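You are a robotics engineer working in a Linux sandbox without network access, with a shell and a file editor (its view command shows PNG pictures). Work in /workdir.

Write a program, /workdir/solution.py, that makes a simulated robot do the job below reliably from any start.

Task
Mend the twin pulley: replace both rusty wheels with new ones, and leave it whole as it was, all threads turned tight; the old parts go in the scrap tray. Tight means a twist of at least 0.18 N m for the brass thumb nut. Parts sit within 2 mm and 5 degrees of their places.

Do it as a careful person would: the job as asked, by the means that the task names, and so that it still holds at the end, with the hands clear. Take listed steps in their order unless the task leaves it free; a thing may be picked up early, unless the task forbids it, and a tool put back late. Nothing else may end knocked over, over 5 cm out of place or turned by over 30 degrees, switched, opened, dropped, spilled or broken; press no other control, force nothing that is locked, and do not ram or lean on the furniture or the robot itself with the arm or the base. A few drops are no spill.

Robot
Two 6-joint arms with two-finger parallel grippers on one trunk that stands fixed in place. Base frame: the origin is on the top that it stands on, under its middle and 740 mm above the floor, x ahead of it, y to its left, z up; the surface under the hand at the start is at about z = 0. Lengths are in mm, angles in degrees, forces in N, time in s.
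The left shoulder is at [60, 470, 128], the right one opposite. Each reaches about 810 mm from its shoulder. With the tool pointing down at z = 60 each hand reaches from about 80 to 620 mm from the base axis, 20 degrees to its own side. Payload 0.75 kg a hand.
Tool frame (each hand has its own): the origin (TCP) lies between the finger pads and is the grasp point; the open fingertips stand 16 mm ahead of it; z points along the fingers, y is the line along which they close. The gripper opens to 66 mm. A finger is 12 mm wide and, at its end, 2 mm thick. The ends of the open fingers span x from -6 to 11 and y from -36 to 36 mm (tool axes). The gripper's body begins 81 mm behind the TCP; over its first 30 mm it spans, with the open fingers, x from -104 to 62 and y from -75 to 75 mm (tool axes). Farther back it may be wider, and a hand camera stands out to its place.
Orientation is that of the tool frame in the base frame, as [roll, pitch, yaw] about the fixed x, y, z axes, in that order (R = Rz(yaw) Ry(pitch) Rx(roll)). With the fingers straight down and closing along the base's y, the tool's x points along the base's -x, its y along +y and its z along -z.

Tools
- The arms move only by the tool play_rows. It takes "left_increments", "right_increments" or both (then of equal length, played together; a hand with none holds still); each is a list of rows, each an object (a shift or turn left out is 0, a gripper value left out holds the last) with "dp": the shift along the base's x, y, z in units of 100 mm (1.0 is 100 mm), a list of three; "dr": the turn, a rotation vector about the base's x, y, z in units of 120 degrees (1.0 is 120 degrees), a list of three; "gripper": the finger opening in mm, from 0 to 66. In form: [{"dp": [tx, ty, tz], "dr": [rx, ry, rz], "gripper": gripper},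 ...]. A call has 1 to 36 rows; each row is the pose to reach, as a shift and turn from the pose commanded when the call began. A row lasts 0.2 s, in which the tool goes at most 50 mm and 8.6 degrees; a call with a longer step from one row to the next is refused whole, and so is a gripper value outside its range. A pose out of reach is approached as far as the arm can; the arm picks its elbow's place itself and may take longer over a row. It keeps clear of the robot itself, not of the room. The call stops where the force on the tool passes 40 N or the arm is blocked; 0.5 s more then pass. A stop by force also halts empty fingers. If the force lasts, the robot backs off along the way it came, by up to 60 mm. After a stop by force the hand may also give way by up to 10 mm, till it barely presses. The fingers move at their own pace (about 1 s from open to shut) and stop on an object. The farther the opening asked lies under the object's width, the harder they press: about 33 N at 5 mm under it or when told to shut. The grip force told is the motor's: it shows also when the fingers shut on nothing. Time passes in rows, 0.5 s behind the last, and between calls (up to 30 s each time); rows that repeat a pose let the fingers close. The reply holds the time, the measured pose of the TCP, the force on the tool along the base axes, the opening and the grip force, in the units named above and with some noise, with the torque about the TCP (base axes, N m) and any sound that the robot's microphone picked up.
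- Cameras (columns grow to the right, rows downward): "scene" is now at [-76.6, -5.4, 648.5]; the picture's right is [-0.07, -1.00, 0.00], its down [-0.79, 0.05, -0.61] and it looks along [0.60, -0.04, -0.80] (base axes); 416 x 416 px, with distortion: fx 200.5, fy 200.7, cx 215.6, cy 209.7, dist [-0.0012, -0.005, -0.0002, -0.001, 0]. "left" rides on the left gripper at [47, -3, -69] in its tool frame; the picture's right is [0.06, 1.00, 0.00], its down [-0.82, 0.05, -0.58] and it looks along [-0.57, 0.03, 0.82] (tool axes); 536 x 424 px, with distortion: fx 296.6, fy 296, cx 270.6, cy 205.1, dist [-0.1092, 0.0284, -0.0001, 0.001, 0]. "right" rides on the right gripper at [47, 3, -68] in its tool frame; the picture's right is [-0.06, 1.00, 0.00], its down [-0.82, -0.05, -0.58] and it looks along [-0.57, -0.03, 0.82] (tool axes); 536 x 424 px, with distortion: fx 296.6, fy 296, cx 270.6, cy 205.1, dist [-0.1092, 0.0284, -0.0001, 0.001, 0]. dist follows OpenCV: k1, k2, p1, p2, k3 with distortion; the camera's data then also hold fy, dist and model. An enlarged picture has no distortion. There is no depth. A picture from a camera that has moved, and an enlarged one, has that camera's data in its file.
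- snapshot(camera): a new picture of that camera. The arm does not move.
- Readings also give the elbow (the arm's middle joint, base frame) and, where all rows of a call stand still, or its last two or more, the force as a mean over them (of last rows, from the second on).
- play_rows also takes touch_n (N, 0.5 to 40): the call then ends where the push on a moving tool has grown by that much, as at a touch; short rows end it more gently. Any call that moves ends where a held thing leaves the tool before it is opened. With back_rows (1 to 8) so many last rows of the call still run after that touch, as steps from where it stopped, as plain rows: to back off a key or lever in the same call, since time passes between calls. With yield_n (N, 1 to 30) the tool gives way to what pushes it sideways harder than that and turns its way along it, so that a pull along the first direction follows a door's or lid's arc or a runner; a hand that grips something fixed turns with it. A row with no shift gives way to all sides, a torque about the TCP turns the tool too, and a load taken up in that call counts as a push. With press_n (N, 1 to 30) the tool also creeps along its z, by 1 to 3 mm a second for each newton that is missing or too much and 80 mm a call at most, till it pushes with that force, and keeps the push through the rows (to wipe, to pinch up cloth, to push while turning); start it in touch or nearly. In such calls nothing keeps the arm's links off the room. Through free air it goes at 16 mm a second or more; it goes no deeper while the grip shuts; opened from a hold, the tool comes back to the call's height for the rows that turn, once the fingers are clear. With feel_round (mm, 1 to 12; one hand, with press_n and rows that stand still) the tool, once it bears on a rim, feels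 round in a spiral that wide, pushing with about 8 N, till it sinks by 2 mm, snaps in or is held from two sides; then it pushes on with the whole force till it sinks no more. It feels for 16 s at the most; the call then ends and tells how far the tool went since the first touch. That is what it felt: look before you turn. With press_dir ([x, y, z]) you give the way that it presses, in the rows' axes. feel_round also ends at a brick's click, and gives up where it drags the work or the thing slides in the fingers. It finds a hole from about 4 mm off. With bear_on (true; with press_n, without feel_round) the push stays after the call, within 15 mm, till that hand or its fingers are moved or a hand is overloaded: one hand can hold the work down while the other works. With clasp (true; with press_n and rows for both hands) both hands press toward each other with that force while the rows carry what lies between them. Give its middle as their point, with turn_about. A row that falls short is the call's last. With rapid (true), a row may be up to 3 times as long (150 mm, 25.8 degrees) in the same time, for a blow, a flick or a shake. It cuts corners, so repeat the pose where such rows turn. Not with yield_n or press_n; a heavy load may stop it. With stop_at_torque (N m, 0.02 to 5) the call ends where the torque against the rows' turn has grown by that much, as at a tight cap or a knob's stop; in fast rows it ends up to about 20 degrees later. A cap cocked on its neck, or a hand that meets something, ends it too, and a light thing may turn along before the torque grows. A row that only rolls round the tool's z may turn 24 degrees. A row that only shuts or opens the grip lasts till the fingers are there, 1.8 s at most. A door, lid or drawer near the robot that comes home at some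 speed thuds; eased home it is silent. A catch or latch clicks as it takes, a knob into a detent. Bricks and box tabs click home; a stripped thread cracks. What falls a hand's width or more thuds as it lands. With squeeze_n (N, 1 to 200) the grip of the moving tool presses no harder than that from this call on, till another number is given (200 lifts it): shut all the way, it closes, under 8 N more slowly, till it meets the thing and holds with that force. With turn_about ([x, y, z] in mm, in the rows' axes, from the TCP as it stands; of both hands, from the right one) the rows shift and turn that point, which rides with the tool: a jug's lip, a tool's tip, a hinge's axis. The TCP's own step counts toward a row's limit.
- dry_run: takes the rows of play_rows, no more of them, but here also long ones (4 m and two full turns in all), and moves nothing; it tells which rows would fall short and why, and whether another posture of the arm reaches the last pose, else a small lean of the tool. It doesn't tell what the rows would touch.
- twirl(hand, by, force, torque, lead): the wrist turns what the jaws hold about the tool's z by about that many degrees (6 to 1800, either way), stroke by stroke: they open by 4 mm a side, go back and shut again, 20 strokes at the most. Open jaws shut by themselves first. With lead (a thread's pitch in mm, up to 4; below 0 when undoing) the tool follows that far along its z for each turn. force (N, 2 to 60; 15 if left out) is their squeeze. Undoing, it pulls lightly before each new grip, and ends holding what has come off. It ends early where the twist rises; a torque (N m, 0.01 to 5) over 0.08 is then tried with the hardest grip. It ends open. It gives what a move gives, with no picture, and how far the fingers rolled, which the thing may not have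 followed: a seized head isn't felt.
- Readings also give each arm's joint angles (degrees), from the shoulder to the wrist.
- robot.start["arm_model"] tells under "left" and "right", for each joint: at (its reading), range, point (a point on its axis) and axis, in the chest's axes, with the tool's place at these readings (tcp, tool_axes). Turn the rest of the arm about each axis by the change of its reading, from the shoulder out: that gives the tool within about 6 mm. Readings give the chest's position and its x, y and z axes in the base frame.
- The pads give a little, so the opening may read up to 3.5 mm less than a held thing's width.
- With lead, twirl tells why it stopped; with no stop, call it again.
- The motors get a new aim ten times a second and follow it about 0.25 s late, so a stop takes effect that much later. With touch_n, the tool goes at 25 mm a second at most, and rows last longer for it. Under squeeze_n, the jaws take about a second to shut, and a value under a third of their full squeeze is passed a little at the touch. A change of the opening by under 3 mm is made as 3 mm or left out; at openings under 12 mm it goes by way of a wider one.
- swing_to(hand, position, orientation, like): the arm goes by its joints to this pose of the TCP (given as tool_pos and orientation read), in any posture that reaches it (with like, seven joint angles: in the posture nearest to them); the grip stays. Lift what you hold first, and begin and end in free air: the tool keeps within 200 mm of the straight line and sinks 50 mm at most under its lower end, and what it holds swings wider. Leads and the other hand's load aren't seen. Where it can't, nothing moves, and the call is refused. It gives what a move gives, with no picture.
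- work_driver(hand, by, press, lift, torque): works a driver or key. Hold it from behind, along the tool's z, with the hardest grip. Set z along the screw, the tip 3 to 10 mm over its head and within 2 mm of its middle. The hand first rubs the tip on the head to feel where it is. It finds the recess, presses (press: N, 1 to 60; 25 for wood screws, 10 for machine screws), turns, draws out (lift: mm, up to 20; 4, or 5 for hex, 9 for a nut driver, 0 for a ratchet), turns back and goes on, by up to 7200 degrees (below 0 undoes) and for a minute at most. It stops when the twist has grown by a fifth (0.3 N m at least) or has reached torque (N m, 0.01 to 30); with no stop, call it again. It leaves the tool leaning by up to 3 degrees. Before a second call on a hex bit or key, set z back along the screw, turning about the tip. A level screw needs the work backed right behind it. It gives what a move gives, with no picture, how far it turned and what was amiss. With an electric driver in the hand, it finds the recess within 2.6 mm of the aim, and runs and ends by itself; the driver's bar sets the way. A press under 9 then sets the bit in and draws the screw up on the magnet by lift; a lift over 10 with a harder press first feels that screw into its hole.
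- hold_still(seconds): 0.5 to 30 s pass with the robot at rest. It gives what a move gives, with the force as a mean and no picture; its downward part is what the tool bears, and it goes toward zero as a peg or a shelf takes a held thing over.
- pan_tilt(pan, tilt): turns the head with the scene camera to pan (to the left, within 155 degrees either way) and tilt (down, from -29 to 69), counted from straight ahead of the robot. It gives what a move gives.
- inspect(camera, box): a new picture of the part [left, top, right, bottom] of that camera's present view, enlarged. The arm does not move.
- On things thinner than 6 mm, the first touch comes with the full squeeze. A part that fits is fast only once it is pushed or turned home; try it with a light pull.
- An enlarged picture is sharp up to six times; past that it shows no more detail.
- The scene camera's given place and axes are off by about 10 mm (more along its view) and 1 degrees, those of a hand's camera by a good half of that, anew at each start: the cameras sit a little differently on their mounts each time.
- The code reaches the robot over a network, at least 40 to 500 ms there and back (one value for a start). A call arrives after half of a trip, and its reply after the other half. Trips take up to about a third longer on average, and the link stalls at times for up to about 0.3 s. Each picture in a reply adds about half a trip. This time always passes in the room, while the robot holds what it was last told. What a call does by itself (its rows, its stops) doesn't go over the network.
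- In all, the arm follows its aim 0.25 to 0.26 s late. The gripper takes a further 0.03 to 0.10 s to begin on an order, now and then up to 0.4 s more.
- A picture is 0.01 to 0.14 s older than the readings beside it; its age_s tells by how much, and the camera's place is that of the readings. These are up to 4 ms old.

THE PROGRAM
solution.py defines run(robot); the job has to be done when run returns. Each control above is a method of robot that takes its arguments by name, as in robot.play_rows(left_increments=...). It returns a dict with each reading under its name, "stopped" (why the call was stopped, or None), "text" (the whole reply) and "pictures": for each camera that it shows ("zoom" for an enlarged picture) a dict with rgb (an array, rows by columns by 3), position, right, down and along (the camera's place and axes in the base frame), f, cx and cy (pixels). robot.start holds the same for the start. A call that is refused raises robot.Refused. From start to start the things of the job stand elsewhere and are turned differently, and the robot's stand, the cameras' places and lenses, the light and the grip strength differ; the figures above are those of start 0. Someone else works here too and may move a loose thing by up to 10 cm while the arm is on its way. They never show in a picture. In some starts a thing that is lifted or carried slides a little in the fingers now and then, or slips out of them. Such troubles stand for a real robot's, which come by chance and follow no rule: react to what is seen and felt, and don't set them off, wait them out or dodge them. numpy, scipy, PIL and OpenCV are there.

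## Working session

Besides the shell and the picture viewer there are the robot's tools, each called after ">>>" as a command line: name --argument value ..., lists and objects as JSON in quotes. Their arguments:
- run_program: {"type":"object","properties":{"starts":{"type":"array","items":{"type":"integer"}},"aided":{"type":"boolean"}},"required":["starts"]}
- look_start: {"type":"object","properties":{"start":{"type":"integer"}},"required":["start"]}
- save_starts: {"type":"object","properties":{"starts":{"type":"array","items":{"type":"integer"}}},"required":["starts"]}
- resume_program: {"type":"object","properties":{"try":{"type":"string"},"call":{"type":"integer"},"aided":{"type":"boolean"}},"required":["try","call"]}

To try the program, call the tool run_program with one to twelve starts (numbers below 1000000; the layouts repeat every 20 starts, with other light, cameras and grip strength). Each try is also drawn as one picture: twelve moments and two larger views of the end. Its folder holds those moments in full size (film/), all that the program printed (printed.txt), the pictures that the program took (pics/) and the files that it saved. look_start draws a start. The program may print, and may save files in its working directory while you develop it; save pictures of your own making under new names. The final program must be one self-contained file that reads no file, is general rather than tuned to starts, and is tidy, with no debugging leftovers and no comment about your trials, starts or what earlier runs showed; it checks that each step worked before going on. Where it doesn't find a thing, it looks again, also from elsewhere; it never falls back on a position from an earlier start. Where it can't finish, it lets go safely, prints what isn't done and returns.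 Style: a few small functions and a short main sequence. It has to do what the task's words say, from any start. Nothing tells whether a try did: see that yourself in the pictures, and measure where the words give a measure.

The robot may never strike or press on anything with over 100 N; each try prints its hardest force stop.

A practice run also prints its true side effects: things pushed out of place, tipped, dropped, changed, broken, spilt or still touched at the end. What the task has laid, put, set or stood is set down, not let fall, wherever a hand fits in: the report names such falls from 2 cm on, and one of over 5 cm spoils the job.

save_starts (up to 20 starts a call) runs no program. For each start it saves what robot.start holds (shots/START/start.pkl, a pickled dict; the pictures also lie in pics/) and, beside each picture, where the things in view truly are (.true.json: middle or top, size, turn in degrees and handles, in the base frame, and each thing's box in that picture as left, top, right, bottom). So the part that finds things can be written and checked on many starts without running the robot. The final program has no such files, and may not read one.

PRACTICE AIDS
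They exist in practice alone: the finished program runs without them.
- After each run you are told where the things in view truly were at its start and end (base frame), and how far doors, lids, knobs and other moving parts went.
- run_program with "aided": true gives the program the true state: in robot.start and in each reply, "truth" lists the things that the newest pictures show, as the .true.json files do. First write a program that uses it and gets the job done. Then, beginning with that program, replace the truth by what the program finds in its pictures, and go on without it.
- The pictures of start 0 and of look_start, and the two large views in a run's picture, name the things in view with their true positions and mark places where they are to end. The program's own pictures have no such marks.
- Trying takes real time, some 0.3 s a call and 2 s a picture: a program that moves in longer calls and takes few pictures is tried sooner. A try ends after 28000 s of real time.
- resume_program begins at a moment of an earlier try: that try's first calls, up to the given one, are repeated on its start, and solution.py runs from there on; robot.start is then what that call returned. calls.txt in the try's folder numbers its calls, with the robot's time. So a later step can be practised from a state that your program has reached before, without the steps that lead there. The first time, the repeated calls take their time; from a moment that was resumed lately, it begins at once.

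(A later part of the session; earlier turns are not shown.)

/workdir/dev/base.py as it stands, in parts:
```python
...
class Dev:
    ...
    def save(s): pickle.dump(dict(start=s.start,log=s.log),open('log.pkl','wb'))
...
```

```bash
cd /workdir && sed -n 900,1220p solution.py
```

```text
        leans = (0,) if part is self.tray or part.state == "held" else (0, -16, -32, 16, 32)
        return max(product(yaws, leans), key=merit)

    def facing(self, hand, part):
        return self.approach(hand, part)[0]

    def lookout(self, hand, part):
        """Where to look at a part from: at one that is hard to find, from a fresh side and slant each time."""
        if not part.elusive:
            return part.lookout(self.facing(hand, part))
        self.looks += 1
        poses = [part.lookout(yaw, back=60 * (self.looks % 2)) for yaw in range(0, 360, 15)]
        fresh = heading(137.5 * self.looks)
        return max(poses, key=lambda T: self.ease(hand, T, WIDE_OPEN, part) + 30 * fresh @ T[:2, 0])

    def free_spot(self, part, hands, radius):
        """A clear place on the mat near the pulley, in reach of these hands and, if it can be, of no other."""
        xy = Plan.GRID
        merit = (self.clearance(xy, part) - radius).clip(None, 42) + 0.4 * self.room_high.clip(0, 100 + radius)
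        merit -= 0.03 * norm(xy - self.pulley[:2, 3], axis=-1) + (30 - xy[..., 0]).clip(0)
        for hand in self.hands:
            far = hand.distance(xy)
            if hand in hands:
                merit -= 3 * (far - REACH + 12).clip(0) + 0.03 * (far - 470).clip(0) + (230 - far).clip(0)
            else:
                merit -= 0.15 * (REACH + 60 - far).clip(0, 80)
        return xy[np.unravel_index(merit.argmax(), merit.shape)]

    def hand_for(self, *points):
        """The hand that best reaches all these points of the table, else the first of them."""
        def stretch(hand):
            if all(hand.reaches(xy) for xy in points):
                return max(hand.distance(xy) for xy in points)
            return 1000 + hand.distance(points[0]) + 1000 * (not hand.reaches(points[0], LEANING_GAIN))
        return min(self.hands, key=stretch)

    def blockers(self, hand, view, *but):
        """The parts that may hide edges from a hand's camera, as shapes with their poses in its frame."""
        seated = [(part.shape, inv(view.T) @ part.place) for part in self.parts
                  if part.state == "seated" and part not in (*but, hand.part)]
        return seated + ([(hand.part.shape, inv(hand.mount) @ hand.held)] if hand.part else [])

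    def sight(self, hand, doubted=None):
        """Find where the hand truly is from how its camera sees the pulley, with its cover if that is surely on."""
        covers = [part for part in self.parts if part.shape is COVER and part.state == "seated"
                  and part not in (doubted, hand.part) and part.place[2, 3] < part.seat[2] + 1]
        shape = COVERED_FRAME if covers else FRAME
        doubt, turns, scales = (8, 8, 8, 2.5, 2.5, 2.5), [(0, 0, yaw) for yaw in (-4, 0, 4)], (0.94, 1, 1.06)
        for _ in range(2):
            view = hand.look()
            blockers = self.blockers(hand, view, *covers)
            T, agree = view.search(shape, inv(view.T) @ self.pulley, doubt, 80, turns, scales, blockers=blockers)[0]
            if agree < 0.85:
                T, agree = view.fit(shape, T, doubt, blockers)
            if agree > 0.55:
                hand.correct(self.pulley @ inv(T))
                view.T = hand.tool @ hand.mount
                return view
        raise Trouble(f"the {hand.name} camera does not make out the pulley")

    def sight_from_afar(self, hand):
        """Like sight, for a hand that may be a long way from where it is thought to be."""
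        xy = self.pulley[:2, 3]
        near = -1.0 * (norm(Plan.GRID - xy, axis=-1) > 120)
        for seen in self.overlook(hand, xy).find(FRAME, yaw=yaw_of(self.pulley), bonus=near)[:1]:
            hand.shift[:2] += xy - seen[:2, 3]
        self.sight(hand)

    def guesses(self, view, part):
        """Poses that a part may have at about its place: after a fall the cover may lie on the pins, a disc may lean
        steeply on something or stand on its edge, and the nut may be face down."""
        shape, xy = part.shape, part.place[:2, 3]
        guesses = [] if part.state == "lost" else [part.place]
        if part.state == "lost" or on_edge(part.place):
            guesses.append(upright((*xy, 0), yaw_of(part.place)))
        if part.state == "lost" and shape is COVER:
            guesses.append(upright((*xy, 50), yaw_of(part.place)))
        if part.elusive and shape.round:
            guesses.append(shape.resting((*xy, 0), yaw_of(view.T) - 90, 64))
        if part.state != "loose" and shape is NUT:
            guesses += [T @ pose((0, 0, shape.size[2]), spin([0, 180, 0])) for T in guesses if not on_edge(T)]
        if part.state == "lost" and shape.round:
            bonus = self.unexplained(but=part) - (norm(Plan.GRID - xy, axis=-1) > 80) - 0.15
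            treads = Plan([view], level=0.85 * shape.size[0]).find(shape.tread(), part.red, bonus=bonus)
            guesses += [shape.resting(T[:3, 3], yaw_of(T) + 90, 90) for T in treads[:1]]
        return guesses

    def plausible(self, part, guess, seen):
        """Whether the part can lie there: borne and propped, not inside something, and not where its twin is."""
        def apart_from(twin):
            off, may_lie_on_it = (seen - twin.place)[:3, 3], part.setbacks > 1 and twin.state != "seated"
            return norm(off[:2]) > radius or off[2] > height + (-5 if may_lie_on_it else 6)

        higher, steeper = {"lost": (75, 64), "fallen": (16, 25), "loose": (16, 8)}[part.state]
        radius, height = part.shape.size[0] / 2, part.shape.size[2]
        xy, z = np.split(apply(seen, (0, 0, height / 2)), [2])
        under = z[0] - part.shape.half_height(seen)
        return (-16 < (seen - guess)[2, 3] < higher and tilt_of(inv(guess) @ seen) < steeper
                and (self.gap(xy, part, under - 14) < radius if under > 16 else under > -14)
                and (self.clearance(xy, part) < radius + 8 or not 28 < tilt_of(seen) < 80)
                and self.gap(xy, part, max(TRAY_FLOOR, under + 12)) > -5
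                and all(apart_from(twin) for twin in self.twins(part)))

    def matches(self, view, part, guess, blockers):
        """The poses near a guess at which a picture shows the part, each with its merit.  A wide search for its
        face has to meet a higher bar, since much else looks like a ring from a slant."""
        shape, wide = part.shape.looks(guess), (part.state == "lost" or on_edge(part.place)) and not on_edge(guess)
        bar = 0.74 if wide and not part.elusive else 0.66 if shape is COVER else 0.58 if wide else 0.55
        for T, agree in view.search(shape, inv(view.T) @ guess, *part.doubts(guess), blockers):
            seen = view.T @ T
            if agree > bar and (not wide or view.faces(shape, T, blockers)) and self.plausible(part, guess, seen):
                yield agree - min(tilt_of(seen), 35 if wide else 90) / 300 + 0.06 * (guess[2, 2] < -0.5), seen

    def spot(self, hand, part):
        """Look for a part that is off its seat at about its place; if it is there, learn just how it lies."""
        view = hand.look()
        blockers = self.blockers(hand, view) + [(FRAME, inv(view.T) @ self.pulley)]
        for twin in self.twins(part) if part.state == "lost" and part.setbacks % 2 else ():
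            paint(view.known, view.project(apply(inv(view.T) @ twin.place, 1.15 * twin.shape.edges[:, :3])))
        fits = [fit for guess in self.guesses(view, part) for fit in self.matches(view, part, guess, blockers)]
        if fits:
            seen = max(fits, key=lambda fit: fit[0])[1]
            part.place, part.state = seen, "loose" if part.state == "loose" else "fallen"
            if part.state == "loose" or tilt_of(seen) < 5:
                part.place = part.shape.posed(part.middle, yaw_of(seen), 180 * (seen[2, 2] < 0))
            elif part.shape.round:
                x, y, z = seen[:3, 2] * (1 if part.shape is NUT else np.sign(seen[2, 2]))
                part.place = part.shape.posed(part.middle, *np.degrees([np.arctan2(y, x), np.arccos(z)]))
        return bool(fits)

    def whereabouts(self, part, hand):
        """Places where a part may be: where it was, then what a hand's camera and the scene camera show."""
        last = part.place
        yield raised(last, part.shape.size[2] / 2 - part.middle[2]) if part.state == "loose" else last
        yield from [last] * 2 * part.elusive
        for make_plan in (lambda: self.overlook(hand, last[:2, 3]), self.survey, lambda: self.survey(pan=-20)):
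            bonus = self.unexplained(but=part) - norm(Plan.GRID - last[:2, 3], axis=-1).clip(0, 300) / 2000
            yield from make_plan().find(part.shape, part.red, yaw_of(last), bonus)[:2]
        if part.state == "lost":
            for xy in (*self.strays(part), *apply(self.pulley, [(0, y, 0) for y in (-70, 0, 70)])[:, :2]):
                yield upright((*xy, 0), yaw_of(last))

    def strays(self, part):
        """The point of the table, if any, where something lies that was not there at first and is no known thing,
        nor a resting arm or its shadow."""
        plan, aside = self.survey(), abs(Plan.GRID[..., 1])
        trust = np.where(aside < 385, 1, plan.filled * (aside < 495))
        novelty = plan.novelty(self.first_plan) * trust + self.unexplained(part, 15, 5)
        return Plan.GRID[novelty >= max(0.35, novelty.max())][:1]

    def locate(self, part, *aims, using=None):
        """Bring a hand over a part that is off its seat, wherever it now lies, and give that hand: the one named,
        or else one that also reaches these aims.  A lost part has to be seen twice."""
        last, state = part.place, part.state
        for part.place in self.whereabouts(part, using or self.hand_for(last[:2, 3], *aims)):
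            for _ in range(2 if state == "lost" else 1):
                hand = using or self.hand_for(part.place[:2, 3], *aims)
                if not hand.reaches(part.place[:2, 3], LEANING_GAIN):
                    break
                opening = WIDE_OPEN if part.state == "lost" else part.opening
                self.travel(hand, self.lookout(hand, part), opening)
                if not self.spot(hand, part):
                    break
            else:
                return hand
            part.state = state = "lost" if state == "fallen" else state
        part.place, part.state = last, "loose" if part is self.tray else "lost"
        raise Trouble(f"the {part.name} is nowhere to be seen")


# ---------------------------------------------------------------- getting one's bearings

def check_cameras(bench):
    """Take the hands up and aside, and find how their cameras sit."""
    for hand in bench.hands:
        hand.move(raised(hand.tool, max(0, 270 - hand.tool[2, 3])), opening=WIDE_OPEN)
    bench.rest()
    for hand in bench.hands:
        if not hand.calibrate():
            hand.roll(35)
            raise Trouble(f"the {hand.name} camera does not make out its fingers")


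def find_pulley(bench, *parts):
    """Find the pulley with the scene camera and both hands' cameras; their difference corrects the scene camera."""
    for pan in PANS:
        for bench.pulley in bench.survey(pan).find(FRAME)[:1]:
            for hand in bench.hands:
                bench.sight_from_afar(hand)
            bench.scene_error = pose((*np.mean([hand.shift[:2] for hand in bench.hands], axis=0), 0))
            bench.pulley, bench.parts = inv(bench.scene_error) @ bench.pulley, list(parts)
            for hand in bench.hands:
                hand.shift -= bench.scene_error[:3, 3]
            for part in parts:
                part.state, part.place = "seated", bench.seat(part)
            return
    raise Trouble("the pulley is not in sight")


def find_tray_and_spares(bench, *wheels):
    """Find the scrap tray and the two new wheels, and map the free room on the mat."""
    for pan in PANS:
        plan, bench.tray = bench.survey(pan), None
        for place in plan.find(TRAY, red=True, yaw=90)[:1]:
            bench.tray = Part("scrap tray", TRAY, red=True, place=place)
            places = plan.find(WHEEL, bonus=bench.unexplained())
            if len(places) >= 2:
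                for wheel, place in zip(wheels, sorted(places[:2], key=lambda T: T[1, 3])):
                    wheel.place = place
                bench.parts += wheels
                return bench.map_room(plan)
    raise Trouble("the tray and two new wheels are not all in sight")


def go_over(bench, hand, xy, facing, opening=None):
    """Bring the hand over a point of the pulley, and find where it truly is."""
    bench.travel(hand, pointing_down((*xy, HOVER), facing), opening)
    try:
        bench.sight(hand)
    except Trouble:
        bench.sight_from_afar(hand)
        raise


def measure(bench, hand, part):
    """Measure the height at which a part sits on its pin."""
    view = bench.sight(hand, doubted=part)
    blockers = bench.blockers(hand, view, part) + [(FRAME, inv(view.T) @ bench.pulley)]
    T, agree = view.search(part.shape, inv(view.T) @ part.place, (0.1, 0.1, 6, 1, 1, 1), 30, blockers=blockers)[0]
    off = (view.T @ T - part.place)[:3, 3]
    if agree < 0.45 or norm(off[:2]) > 2:
        part.state, part.place = "lost", raised(part.place, -part.place[2, 3])
        raise Trouble(f"the {part.name} is not on its pin")
    part.place = raised(part.place, off[2])


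# ---------------------------------------------------------------- handling

def grip(bench, hand, part, facing, lean=0):
    """Lower the open fingers round a part close below them, and shut them on it."""
    def look():
        if part.state == "seated":
            bench.sight(hand)
        elif part.shape is NUT:
            bench.spot(hand, part)

    def aim():
        return part.grasp(facing, lean)

    hand.line_up(aim, look, gap=22 if part.state == "fallen" else 6, tolerance=1.2 if part.shape is NUT else 1.8)
    hand.feel((hand.tool - aim())[2, 3])
    for _ in range(2):
        miss = (aim() - hand.tool)[:3, 3]
        if norm(miss[:2]) > 1 or miss[2] > 2:
            hand.nudge(miss[:2].clip(-4, 4), down=min(0, 1.5 - miss[2]), pressing=False)
    hand.take(part, facing)


def pick(bench, part, *aims):
    """Take a part off its pin or from where it lies, with a hand that also reaches these aims if one does."""
    hand = bench.hand_for(part.place[:2, 3], *aims) if part.state == "seated" else bench.locate(part, *aims)
    facing, lean = bench.approach(hand, part)
    grasp = part.grasp(facing, lean)
    if part.state == "seated":
        go_over(bench, hand, grasp[:2, 3], facing, part.opening)
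    else:
        hand.move(raised(grasp, HOVER - grasp[2, 3]), opening=part.opening)
        hand.move(raised(grasp, 26), pace=25 if part.state == "loose" else 12)
        if not bench.spot(hand, part):
            part.state = "lost"
            raise Trouble(f"the {part.name} is no longer under the hand")
    grip(bench, hand, part, facing, lean)
    part.state, part.setbacks = "held", 0
    hand.rise(9 if part.place[2, 3] > 10 else None)
    return hand


def set_down(hand, spot, facing, leeway=9.0):
    """Set the held part down on a level surface, as nearly face up as the hand can lean; tells whether it touched
    within leeway of that spot.  A part that is left leaning tips onto its face or its edge."""
    part, pitch = hand.part, hand.pitch
    pitch -= np.clip(pitch, -LEANS[1], -LEANS[0]) * (abs(pitch) < 160)
    place = part.shape.resting(spot, facing, pitch)
    hand.carry(raised(place, HOVER - TIP - spot[2]))
    hand.look()
    touch = raised(place, max(0, spot[2] - apply(place @ inv(hand.held), (0, 0, TIP))[2]))
    hand.carry(hand.above(touch, 22))
    hand.carry(hand.above(touch, 9), pace=8)
    hand.feel((hand.load - touch)[2, 3] + 12)
    clear = (hand.load - touch)[2, 3] < leeway + 25 * (part.state == "lost" or tilt_of(place) > 5)
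    if clear:
        part.state = "lost" if part.state == "lost" else "loose" if tilt_of(place) < 5 else "fallen"
        part.place = part.shape.resting((*hand.load[:2, 3], spot[2]), facing, 90 * round(pitch / 90 * 0.85))
        hand.release()
    hand.rise()
    return clear


def park(bench, hand, *other_hands):
    """Set the held part down on a free spot of the mat, in reach of the other hands as well.  To turn a part
    the hand needs more room, and leans to the side."""
    part, turning = hand.part, abs(hand.pitch) > 20
    for _ in range(3):
        xy = bench.free_spot(part, [hand, *other_hands], 80 if turning else part.shape.size[0] / 2)
        part.place = upright((*xy, 0), yaw_of(hand.load))
        if set_down(hand, (*xy, 0), hand.bearing(xy) + 90 * hand.side if turning else bench.facing(hand, part)):
            return
        bench.room_low = np.minimum(bench.room_low, norm(Plan.GRID - xy, axis=-1) - 40)
    raise Trouble(f"there is no clear spot for the {part.name}")


def fetch(bench, part, aim):
    """Get a part face up into a hand that reaches the point aim, by way of the mat if need be; gives that hand."""
    for _ in range(8):
        hand = pick(bench, part, aim)
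        if hand.reaches(aim, 5) and abs(hand.pitch) < 7:
            return hand
        park(bench, hand, bench.hand_for(aim))
    raise Trouble(f"no hand can bring the {part.name} to its place")
```

```bash
cd /workdir && sed -n 1220,1520p solution.py
```

```text
def sunk(hand, goal):
    """How far the held part has sunk over its pin from this pose on the pin's top; off the axis it counts for less."""
    off = (hand.load - goal)[:3, 3]
    return -off[2] - 2 * max(0, norm(off[:2]) - 1.5)


def enter(bench, hand, goal, depth):
    """Press the part lightly on the pin's top and slide it about until its hole has sunk by depth over the pin."""
    hand.nudge(down=(hand.load - goal)[2, 3] + 4)
    for attempt in range(9):
        bench.sight(hand)
        if sunk(hand, goal) > depth:
            return True
        aside = 0.25 * max(0, attempt - 1) * heading(137.5 * attempt)
        hand.nudge(aside - (hand.load - goal)[:2, 3], down=1.5 * (attempt < 6 and hand.push < 5))
    return False


def thread(bench, hand, top, depth, facing):
    """Put the held part's hole over its pin, whose top is at that height; gives the part's pose at the top."""
    part = hand.part
    goal = upright((*bench.seat(part)[:2, 3], top), facing)
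    go_over(bench, hand, (goal @ inv(hand.held))[:2, 3], facing)
    for _ in range(3):
        hand.line_up(lambda: goal, lambda: bench.sight(hand), gap=4, tolerance=1.0)
        if enter(bench, hand, goal, depth):
            return goal
        hand.move(raised(hand.tool, 12))
    raise Trouble(f"the {part.name} does not go onto its pin")


# ---------------------------------------------------------------- the steps for wheels, collars and cover

def set_aside(bench, part):
    """Lay a part on the mat, unless it is there already, and see that it lies there."""
    if part.state != "loose":
        park(bench, pick(bench, part))
    bench.locate(part)


def scrap(bench, wheel):
    """Lay an old wheel in a free half of the tray, the far one first, and see that it lies there."""
    if wheel.state != "scrapped":
        hand = fetch(bench, wheel, bench.tray.place[:2, 3])
        bench.locate(bench.tray, using=hand)
        halves = apply(bench.tray.place, [(x, 0, TRAY_FLOOR) for x in (-40, 40)])
        spot = max(halves, key=lambda p: bench.gap(p[:2], level=p[2] + 1) + 0.05 * norm(p - bench.pulley[:3, 3]))
        if not set_down(hand, spot, bench.facing(hand, bench.tray), leeway=18):
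            raise Trouble(f"the {wheel.name} does not reach the tray's floor")
        bench.locate(wheel, using=hand)
        if not bench.in_tray(wheel):
            raise Trouble(f"the {wheel.name} is not in the tray")
        wheel.state = "scrapped"


def put_on(bench, part):
    """Slide a part down its pin, let go, and see that it sits on its seat."""
    hand = fetch(bench, part, bench.seat(part)[:2, 3])
    facing = bench.facing(hand, Part(part.name, part.shape, place=bench.seat(part), state="seated"))
    top = thread(bench, hand, STUD_TOP if part.shape is COVER else PIN_TOP, 2.0, facing)
    seat = raised(top, part.seat[2] - top[2, 3])
    for wiggle in (0, 1.5, -1.5, 0):
        hand.carry(raised(seat, 1) @ upright((0, 0, 0), wiggle), pace=5)
        hand.feel((hand.load - seat)[2, 3] + 1)
        bench.sight(hand)
        if sunk(hand, top) < 1.5:
            raise Trouble(f"the {part.name} has missed its pin")
        if (hand.load - seat)[2, 3] < 3:
            break
    part.state, part.place = "seated", seat
    hand.release()
    hand.move(raised(hand.tool, 30))
    measure(bench, hand, part)
    if (part.place - seat)[2, 3] > 1.7:
        raise Trouble(f"the {part.name} does not sit on its seat")
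    part.place = seat


# ---------------------------------------------------------------- the steps for the nut

STROKE, THREAD_END, TIGHT = 320.0, 64.5, 0.18


def wind_back(bench, hand, nut, way):
    """Roll the open hand back over the nut for a stroke that way round, measure the nut's height and grip it."""
    facing = hand.bearing(nut.place[:2, 3]) - way * STROKE / 2
    hand.nudge(down=min(0, (hand.tool - nut.grasp(facing))[2, 3] - 7), pressing=False)
    hand.move(hand.above(nut.grasp(facing), 8), opening=nut.opening)
    measure(bench, hand, nut)
    grip(bench, hand, nut, facing)


def comes_off(bench, hand):
    """Pull on the gripped nut, and see whether it leaves the stud."""
    hand.feel(-10, force=10)
    bench.sight(hand)
    if hand.load[2, 3] > THREAD_END + 2 and hand.grips:
        hand.part.state, hand.part.setbacks = "held", 0
        hand.rise()
        return True
    hand.part.state = "seated"
    hand.release()
    return False


def unscrew(bench, nut):
    """Turn the nut off stroke by stroke, and put it down."""
    if nut.state != "seated":
        return
    hand = bench.hand_for(nut.place[:2, 3])
    go_over(bench, hand, nut.place[:2, 3], yaw_of(bench.pulley), nut.opening)
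    for _ in range(14):
        wind_back(bench, hand, nut, 1)
        hand.roll(STROKE)
        if nut.place[2, 3] < THREAD_END - 3.5:
            hand.release()
        elif comes_off(bench, hand):
            return park(bench, hand)
    raise Trouble("the brass thumb nut does not come off")


def start_thread(bench, nut):
    """Set the nut on the stud, give it a first stroke and make sure that the thread has taken it."""
    xy = bench.pulley[:2, 3]
    hand = fetch(bench, nut, xy)
    thread(bench, hand, STUD_TOP, 1.2, hand.bearing(xy) + STROKE / 2)
    hand.feel(3, force=4)
    hand.roll(-STROKE, pace=12)
    nut.place = upright((*xy, THREAD_END - 1))
    if comes_off(bench, hand):
        raise Trouble("the brass thumb nut does not take the thread")


def tighten(hand, idle):
    """Turn the gripped nut on in small steps until it is well tight or the fingers slip round it; gives the
    greatest twist beyond the idle twist of the wrist's friction."""
    turned, strained, best = 0, 0, 0.0
    while turned < STROKE and strained < 15 and best < 1.8 * TIGHT:
        step = 3 if hand.twist - idle > 0.08 or best > 0.15 or turned < 6 else 12
        hand.roll(-step, pace=6)
        turned, best = turned + step, max(best, hand.twist - idle)
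        strained += best > 0.15
    return best


def screw_on(bench, nut):
    """Put the nut on the stud, run it down and tighten it; a second grip has to find it tight as well."""
    if nut.state != "seated":
        start_thread(bench, nut)
    hand, idle, twists = bench.hand_for(nut.place[:2, 3]), [], []
    go_over(bench, hand, nut.place[:2, 3], yaw_of(bench.pulley), nut.opening)
    for _ in range(14):
        wind_back(bench, hand, nut, -1)
        if nut.place[2, 3] > nut.seat[2] + 2:
            hand.roll(-STROKE)
            idle.append(hand.twist)
        else:
            twists.append(tighten(hand, np.median(idle or 0.08)))
        hand.release()
        if len(twists) > 1 and min(twists[-2:]) > 1.3 * TIGHT:
            return print(f"the brass thumb nut is tightened with {twists[-1]:.2f} N m")
    raise Trouble("the brass thumb nut does not get tight")


# ---------------------------------------------------------------- trouble, and the job

def empty(bench, hand):
    """Put down what the hand holds, and take it up.  After a slip the fingers may have caught a pin instead."""
    if hand.part and (hand.part.state == "seated" or hand.part.state == "lost"
                      and hand.tool[2, 3] < STUD_TOP + TIP and hand.feel(-8, force=12)):
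        hand.release()
    hand.rise(9)
    if hand.part:
        park(bench, hand)


def draw_out(bench, hand, part):
    """Press the shut fingertips on a part in a tight spot, and draw it toward the open."""
    def openness(way):
        return bench.clearance(top[:2] + np.outer((6, 12, 24), way), part, part.middle[2] + 2).clip(None, 60).sum()

    top = part.middle + (0, 0, part.shape.half_height(part.place) + TIP)
    way = max((heading(yaw) for yaw in range(0, 360, 15)), key=openness)
    poses = [pointing_down(top, hand.bearing(top[:2]) + roll) @ pose((-3.8, 0, 0)) for roll in range(-120, 121, 15)]
    goal = max(poses, key=lambda T: bench.room(T, 0, part).min())
    hand.move(raised(goal, HOVER - top[2]), opening=0)
    hand.move(hand.above(goal, 14), pace=12)
    hand.feel(24, force=4)
    for _ in range(5):
        hand.nudge(6 * way, down=1.0 * (hand.push < 6))
    hand.rise(12)
    part.state, part.place = "lost", upright((*(top[:2] + 30 * way), 0), yaw_of(part.place))


def pinch(bench, hand, part, goal, opening, overhang=0.0):
    """Shut the fingers on a part at that pose, however it lies there, and bring it into the open."""
    bench.travel(hand, raised(goal, HOVER - goal[2, 3]), opening)
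    hand.move(hand.above(goal, 45), pace=12)
    hand.feel((hand.tool - goal)[2, 3])
    hand.play([np.zeros(6)], opening=0)
    part.state = "lost"
    if hand.opening > 5:
        hand.hold_edgewise(part, overhang)
    empty(bench, hand)


def glean(bench, part):
    """Pinch a part that the scene camera shows to have rolled up against something."""
    for xy in bench.strays(part):
        ahead = (3, 10, -4)[part.setbacks % 3]
        poses = [leaning((*xy, 14), yaw, lean) @ pointing_down((ahead, 0, 0))
                 for yaw in range(0, 360, 10) for lean in range(-30, 31, 10)]
        hand, goal = max(product(bench.hands, poses),
                         key=lambda way: bench.ease(*way, WIDE_OPEN, part) - tilt_of(way[1]) / 5)
        pinch(bench, hand, part, raised(goal, -12), WIDE_OPEN)


def dislodge(bench, hand, part):
    """Get a part out of a tight spot: one that leans steeply is pinched by its top, if there is room there."""
    x, y, z = part.place[:3, 2]
    overhang, facing = part.shape.size[1] - 13, np.degrees(np.arctan2(x, -y))
    top = part.middle + np.array([-x * z, -y * z, 1 - z * z]) * overhang / 2 / max(0.1, np.hypot(x, y))
    poses = [upright(top, facing + turn) @ pointing_down((3, 0, TIP - 7)) for turn in (0, 180)]
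    goal = max(poses, key=lambda T: bench.ease(hand, T, 44, part))
    if tilt_of(part.place) > STEEP and bench.room(goal, 44, part).min() > 0:
        pinch(bench, hand, part, goal, 44, overhang)
    else:
        draw_out(bench, hand, part)


def recover(bench, part):
    """Find a part that was lost, and get it to where the fingers fit round it.  It may be back on its own pin;
    an old wheel that cannot be got out of the tray again stays there."""
    if part.setbacks > 2 and not (part.state == "fallen" and bench.in_tray(part)):
        glean(bench, part)
    for _ in range(3):
        hand = bench.locate(part)
        if bench.in_tray(part):
            bench.locate(bench.tray, using=hand)
        off, (facing, lean) = (part.place - bench.seat(part))[:3, 3], bench.approach(hand, part)
        room = bench.room(part.grasp(facing, lean), part.opening, part).min()
        if norm(off[:2]) < 5 and off[2] > -6 and part.place[2, 2] > 0.98:
            part.state, part.place = "seated", raised(bench.seat(part), max(0, off[2]))
        elif bench.in_tray(part) and part.red and part.setbacks > 4:
            part.state = "scrapped"
        elif room < 2 * part.setbacks - 4 or part.askew(facing) > STEEP:
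            dislodge(bench, hand, part)
        if part.state != "lost":
            break


def persist(bench, step, *parts):
    """Do a step; after trouble, empty the hands, find what fell and try again.  Tells whether it got done."""
    for attempt in range(9):
        try:
            for hand in bench.hands if attempt else ():
                empty(bench, hand)
            for part in bench.parts:
                if part.state == "lost" or part.state == "fallen" and part.setbacks:
                    recover(bench, part)
            step(bench, *parts)
            return True
        except (Trouble, bench.robot.Refused) as trouble:
            print(trouble)
            for part in parts:
                part.setbacks += 1
    return False


def withdraw(bench):
    """Leave the hands empty and clear; a part that cannot be put away is lowered until it rests, and let go."""
    for hand in bench.hands:
        with suppress(Trouble, bench.robot.Refused):
            empty(bench, hand)
        with suppress(Trouble, bench.robot.Refused):
            if hand.part:
                hand.feel(hand.load[2, 3] + 10)
                hand.release()
    with suppress(Trouble, bench.robot.Refused):
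        bench.rest()


def run(robot):
    bench = Bench(robot)
    nut, cover = Part("brass thumb nut", NUT, (0, 0, 57)), Part("cover plate", COVER, (0, 0, 49))
    collars = [Part("steel collar", COLLAR, (0, y, 40)) for y in (-PIN_Y, PIN_Y)]
    old_wheels = [Part("rusty wheel", WHEEL, (0, y, 28), red=True) for y in (-PIN_Y, PIN_Y)]
    new_wheels = [Part("new wheel", WHEEL, (0, y, 28)) for y in (-PIN_Y, PIN_Y)]

    steps = [(check_cameras,), (find_pulley, nut, cover, *collars, *old_wheels), (find_tray_and_spares, *new_wheels)]
    steps += [(unscrew, nut)] + [(set_aside, part) for part in (nut, cover, *collars)]
    steps += [(scrap, wheel) for wheel in old_wheels]
    steps += [(put_on, part) for part in (*new_wheels, *collars, cover)] + [(screw_on, nut)]
    while steps and persist(bench, *steps[0]):
        steps.pop(0)
    withdraw(bench)
    for step, *parts in steps:
        print("not done:", step.__name__.replace("_", " "), ", ".join(part.name for part in parts))
```

```bash
cd /workdir && head -c 2500 runs/036_start2043/calls.txt; echo ....; grep -n -i "reach\|stopped\|short" runs/036_start2043/calls.txt | cut -c1-260 | head -20; ls runs/036_start2127/pics | head -20; head -c 2500 runs/036_start2127/calls.txt
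```

```text
1 1.1 s play_rows
2 2.0 s play_rows
3 5.7 s play_rows
4 7.0 s play_rows
5 8.0 s play_rows
6 9.2 s play_rows
7 10.1 s play_rows
8 11.1 s play_rows
9 12.5 s play_rows
10 13.5 s play_rows
11 14.4 s play_rows
12 16.0 s play_rows
13 17.0 s play_rows
14 18.0 s play_rows
15 21.1 s play_rows
16 23.1 s play_rows
17 23.2 s snapshot
18 23.4 s snapshot
19 24.6 s pan_tilt
20 24.6 s inspect
21 24.7 s inspect
22 24.8 s inspect
23 24.9 s inspect
24 25.0 s inspect
25 25.1 s inspect
26 30.8 s play_rows
27 30.8 s snapshot
28 32.7 s snapshot
29 36.5 s play_rows
30 39.5 s play_rows
31 39.5 s snapshot
32 41.4 s snapshot
33 44.4 s play_rows
34 45.5 s pan_tilt
35 45.5 s inspect
36 45.6 s inspect
37 45.7 s inspect
38 45.8 s inspect
39 45.8 s inspect
40 45.9 s inspect
41 51.0 s play_rows
42 51.0 s snapshot
43 52.1 s play_rows
44 54.4 s play_rows
45 54.5 s snapshot
46 55.6 s play_rows
47 55.6 s snapshot
48 56.7 s play_rows
49 57.6 s play_rows
50 58.6 s play_rows
51 59.6 s play_rows
52 60.7 s play_rows
53 64.3 s play_rows
54 65.7 s play_rows
55 66.6 s play_rows
56 72.2 s play_rows
57 72.3 s snapshot
58 73.4 s play_rows
59 73.4 s snapshot
60 74.4 s play_rows
61 74.5 s snapshot
62 75.5 s play_rows
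63 75.5 s snapshot
64 76.6 s play_rows
65 77.5 s play_rows
66 78.5 s play_rows
67 79.7 s play_rows
68 83.2 s play_rows
69 84.6 s play_rows
70 85.6 s play_rows
71 91.3 s play_rows
72 91.4 s snapshot
73 92.4 s play_rows
74 92.5 s snapshot
75 93.5 s play_rows
76 93.5 s snapshot
77 94.5 s play_rows
78 94.6 s snapshot
79 95.6 s play_rows
80 96.6 s play_rows
81 97.5 s play_rows
82 98.5 s play_rows
83 99.7 s play_rows
84 103.2 s play_rows
85 104.8 s play_rows
86 105.8 s play_rows
87 111.6 s play_rows
88 111.6 s snapshot
89 112.6 s play_rows
90 112.7 s snapshot
91 113.9 s play_rows
92 114.8 s play_rows
93 115.8 s play_rows
94 116.8 s play_rows
95 117.7 s play_rows
96 118.9 s play_rows
97 122.5 s play_rows
98 123.4 s play_rows
99 124.4 s play_rows
100 130.1 s play_rows
101 130.2 s snapshot
102 131.2 s play_rows
103 131.3 s snapshot
104 132.3 s play_rows
105 133.3 s play_rows
106 134.2 s play_rows
107 135.4 s play_rows
108 138.9 s play_rows
109 140.5 s play_rows
110 141.6 s play_rows
111 147.2 s play_rows
112 147.2 s snapshot
113 148.2 s play_rows
114 148.3 s snapshot
115 149.3 s play_rows
116 150.3 s play_rows
117 151.2 s play_rows
118 152.2 s play_rows
119 156.0 s play_rows
120 156.9 s play_rows
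121 157.9 s play_rows
122 158.8 s play_rows
123 159.8 s play_rows
124 159.9 s snapshot
125 160.9 s play_ro....
000_left.json
000_left.png
000_right.json
000_right.png
000_scene.json
000_scene.png
006_left.json
006_left.png
011_left.json
011_left.png
015_left.json
015_left.png
020_left.json
020_left.png
021_right.json
021_right.png
023_zoom.json
023_zoom.png
024_zoom.json
024_zoom.png
1 1.0 s play_rows
2 2.2 s play_rows
3 5.2 s play_rows
4 8.1 s play_rows
5 8.2 s snapshot
6 9.2 s play_rows
7 10.2 s play_rows
8 11.3 s play_rows
9 11.4 s snapshot
10 12.5 s play_rows
11 13.5 s play_rows
12 14.5 s play_rows
13 14.7 s snapshot
14 15.7 s play_rows
15 16.7 s play_rows
16 17.8 s play_rows
17 17.9 s snapshot
18 18.2 s snapshot
19 19.5 s pan_tilt
20 19.6 s inspect
21 19.8 s inspect
22 20.0 s inspect
23 20.2 s inspect
24 20.4 s inspect
25 20.5 s inspect
26 26.1 s play_rows
27 26.2 s snapshot
28 28.2 s snapshot
29 31.7 s play_rows
30 35.1 s play_rows
31 35.2 s snapshot
32 37.3 s snapshot
33 41.3 s play_rows
34 42.4 s pan_tilt
35 42.5 s inspect
36 42.6 s inspect
37 42.8 s inspect
38 43.0 s inspect
39 43.1 s inspect
40 43.3 s inspect
41 48.8 s play_rows
42 49.0 s snapshot
43 50.3 s play_rows
44 54.5 s play_rows
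45 54.6 s snapshot
46 55.7 s play_rows
47 55.8 s snapshot
48 56.9 s play_rows
49 58.0 s play_rows
50 59.4 s play_rows
51 63.0 s play_rows
52 64.0 s play_rows
53 65.0 s play_rows
54 70.9 s play_rows
55 71.0 s snapshot
56 72.1 s play_rows
57 72.2 s snapshot
58 73.3 s play_rows
59 73.4 s snapshot
60 74.5 s play_rows
61 75.9 s play_rows
62 79.7 s play_rows
63 80.7 s play_rows
64 81.7 s play_rows
65 87.5 s play_rows
66 87.6 s snapshot
67 88.8 s play_rows
68 88.9 s snapshot
69 90.0 s play_rows
70 91.0 s play_rows
71 92.0 s play_rows
72 93.0 s play_rows
73 94.2 s play_rows
74 97.8 s play_rows
75 99.0 s play_rows
76 100.0 s play_rows
77 105.9 s play_rows
78 106.0 s snapshot
79 107.2 s play_rows
80 107.3 s snapshot
81 108.4 s play_rows
82 108.5 s snapshot
83 109.5 s play_rows
84 109.7 s snapshot
85 110.7 s play_rows
86 112.0 s play_rows
87 115.6 s play_rows
88 116.6 s play_rows
89 117.6 s play_rows
90 123.5 s play_rows
91 123.6 s snapshot
92 124.7 s play_rows
93 124.8 s snapshot
94 125.9 s play_rows
95 126.9 s play_rows
96 127.9 s play_rows
97 129.0 s play_rows
98 130.0 s play_rows
99 131.2 s play_rows
100 134.8 s play_rows
101 136.0 s play_rows
102 137.0 s play_rows
103 138.0 s play_rows
104 138.1 s snapshot
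105 139.2 s play_rows
106 140.2 s play_rows
107 146.0 s play_rows
108 146.1 s snapshot
109 147.2 s play_rows
110 147.3 s snapshot
111 148.4 s play_rows
112 149.4 s play_rows
113 150.4 s play_rows
114 151.4 s play_rows
115 152.6 s play_rows
116 156.3 s play_rows
117 157.3 s play_rows
118 158.3 s play_rows
119 158.4 s snapshot
120 159.5 s play_rows
121 160.5 s play_rows
122 166.4 s play_rows
123 166.6 s snapshot
124 167.6 s play_rows
125 167.8 s sna
```

View /workdir/runs/036_start2043/film.png

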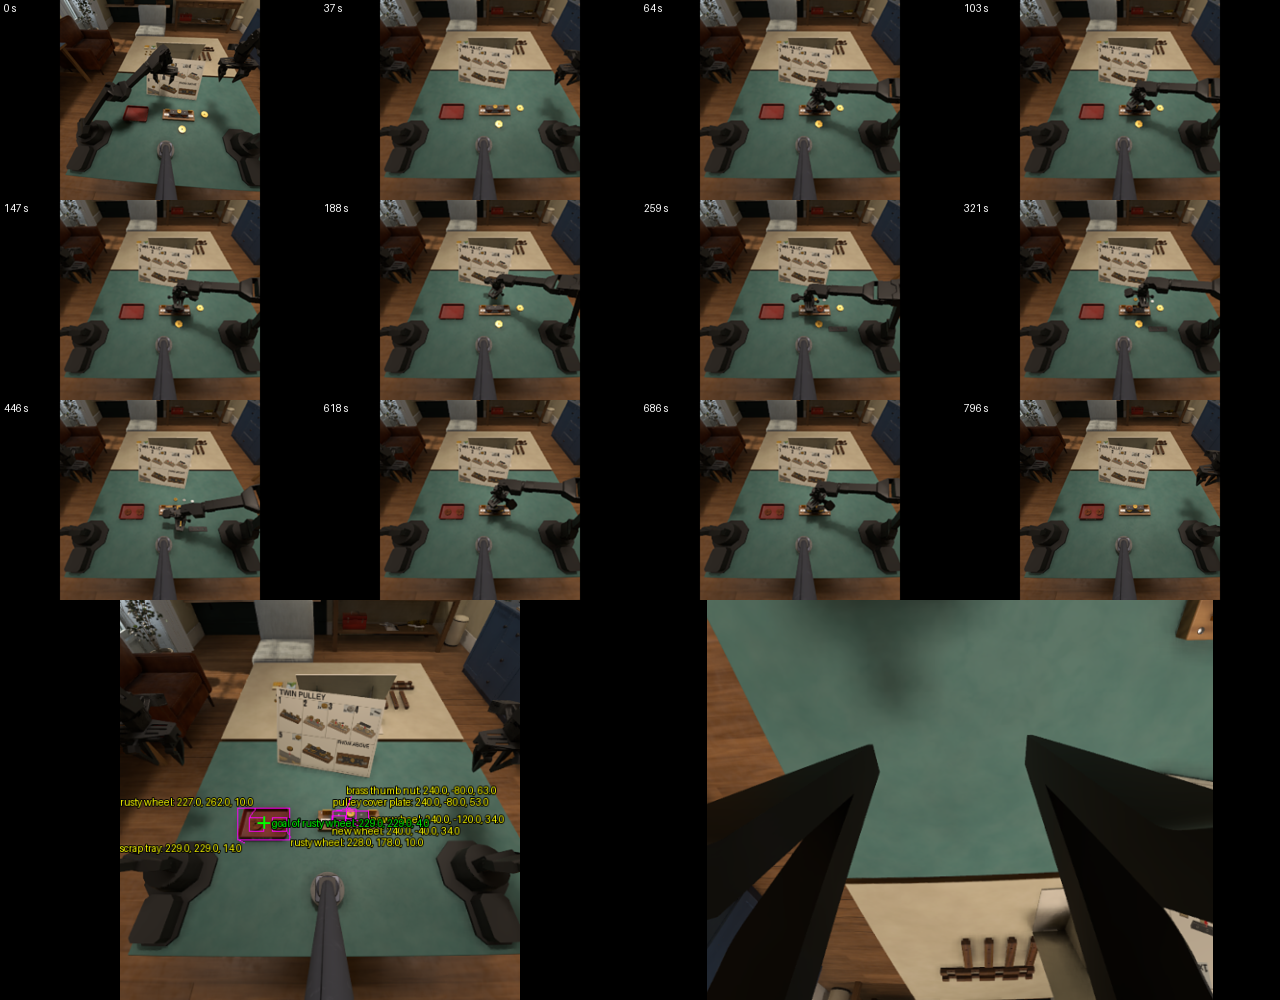

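>>> save_starts --starts '[2043,2127]'

```text
shots/2043: start.pkl, pics/000_scene.true.json, pics/000_right.true.json, pics/000_left.true.json
shots/2127: start.pkl, pics/000_scene.true.json, pics/000_right.true.json, pics/000_left.true.json
```

```bash
cd /workdir && python3 - <<'E'
from PIL import Image
ims=[Image.open(f'runs/036_start2127/pics/{n}.png') for n in ('006_left','011_left','015_left','020_left','021_right','000_left')]
W,H=ims[0].size
m=Image.new('RGB',(3*W,2*H))
for i,im in enumerate(ims): m.paste(im,((i%3)*W,(i//3)*H))
m.save('dev/m.png')
E
ls shots | tr '\n' ' '; cat dev/harness.py | head -120
```

```text
0 1 10 11 12 13 14 15 16 17 18 19 2 2043 2127 3 4 5 6 7 8 9 

# ======== development harness
import pickle as _pk, time as _time
np.set_printoptions(precision=1,suppress=True,linewidth=200)
class Spy:
    def __init__(s,robot):
        s._r=robot; s.start=robot.start; s.Refused=robot.Refused; s.log=[]; s.truth=robot.start.get('truth'); s.last=robot.start
    def __getattr__(s,name):
        def call(**k):
            r=getattr(s._r,name)(**k)
            e=dict(r); e['pictures']={c:{a:b for a,b in p.items() if a!='rgb'} for c,p in r.get('pictures',{}).items()}
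            s.log.append((name,k,e)); s.truth=r.get('truth',s.truth)
            if 't' in r: s.last=r
            for l in r['text'].split('\n'):
                if 'sound' in l or 'heard' in l: say('SOUND',l)
            return r
        return call
    def true(s,name): return [(t['centre'],t['tilt']) for t in s.truth or [] if name in t['name'] and 'centre' in t]
NOTES=[]; LINES=[]
_run=run
def run(robot):
    global SPY
    SPY=Spy(robot)
    try: _run(SPY)
    except Exception as e:
        import traceback; _print('CRASH',repr(e),[(f.name,f.lineno) for f in traceback.extract_tb(e.__traceback__)][2:])
    finally:
        _pk.dump(dict(start={k:v for k,v in robot.start.items() if k!='pictures'},log=SPY.log,notes=NOTES),open('log.pkl','wb'))
        open('say.txt','w').write('\n'.join(LINES)+'\n')
def say(*a): LINES.append(f'[{len(SPY.log)}] '+' '.join(f'{x:.2f}' if isinstance(x,float) else str(x) for x in a))
_print=print
def print(*a): say('PRINT',*a); _print(f'[{len(SPY.log)}]',*a)
def trace(what,view,shape,T,agree,new,old):
    d=inv(old)@new; name=[k for k,v in globals().items() if v is shape][0]
    NOTES.append(dict(call=len(SPY.log),what=what,shape=name,T=T,agree=agree,new=new,old=old))
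    say('  ~',what,round(agree,2),d[:3,3],rotvec(d[:3,:3]))
```

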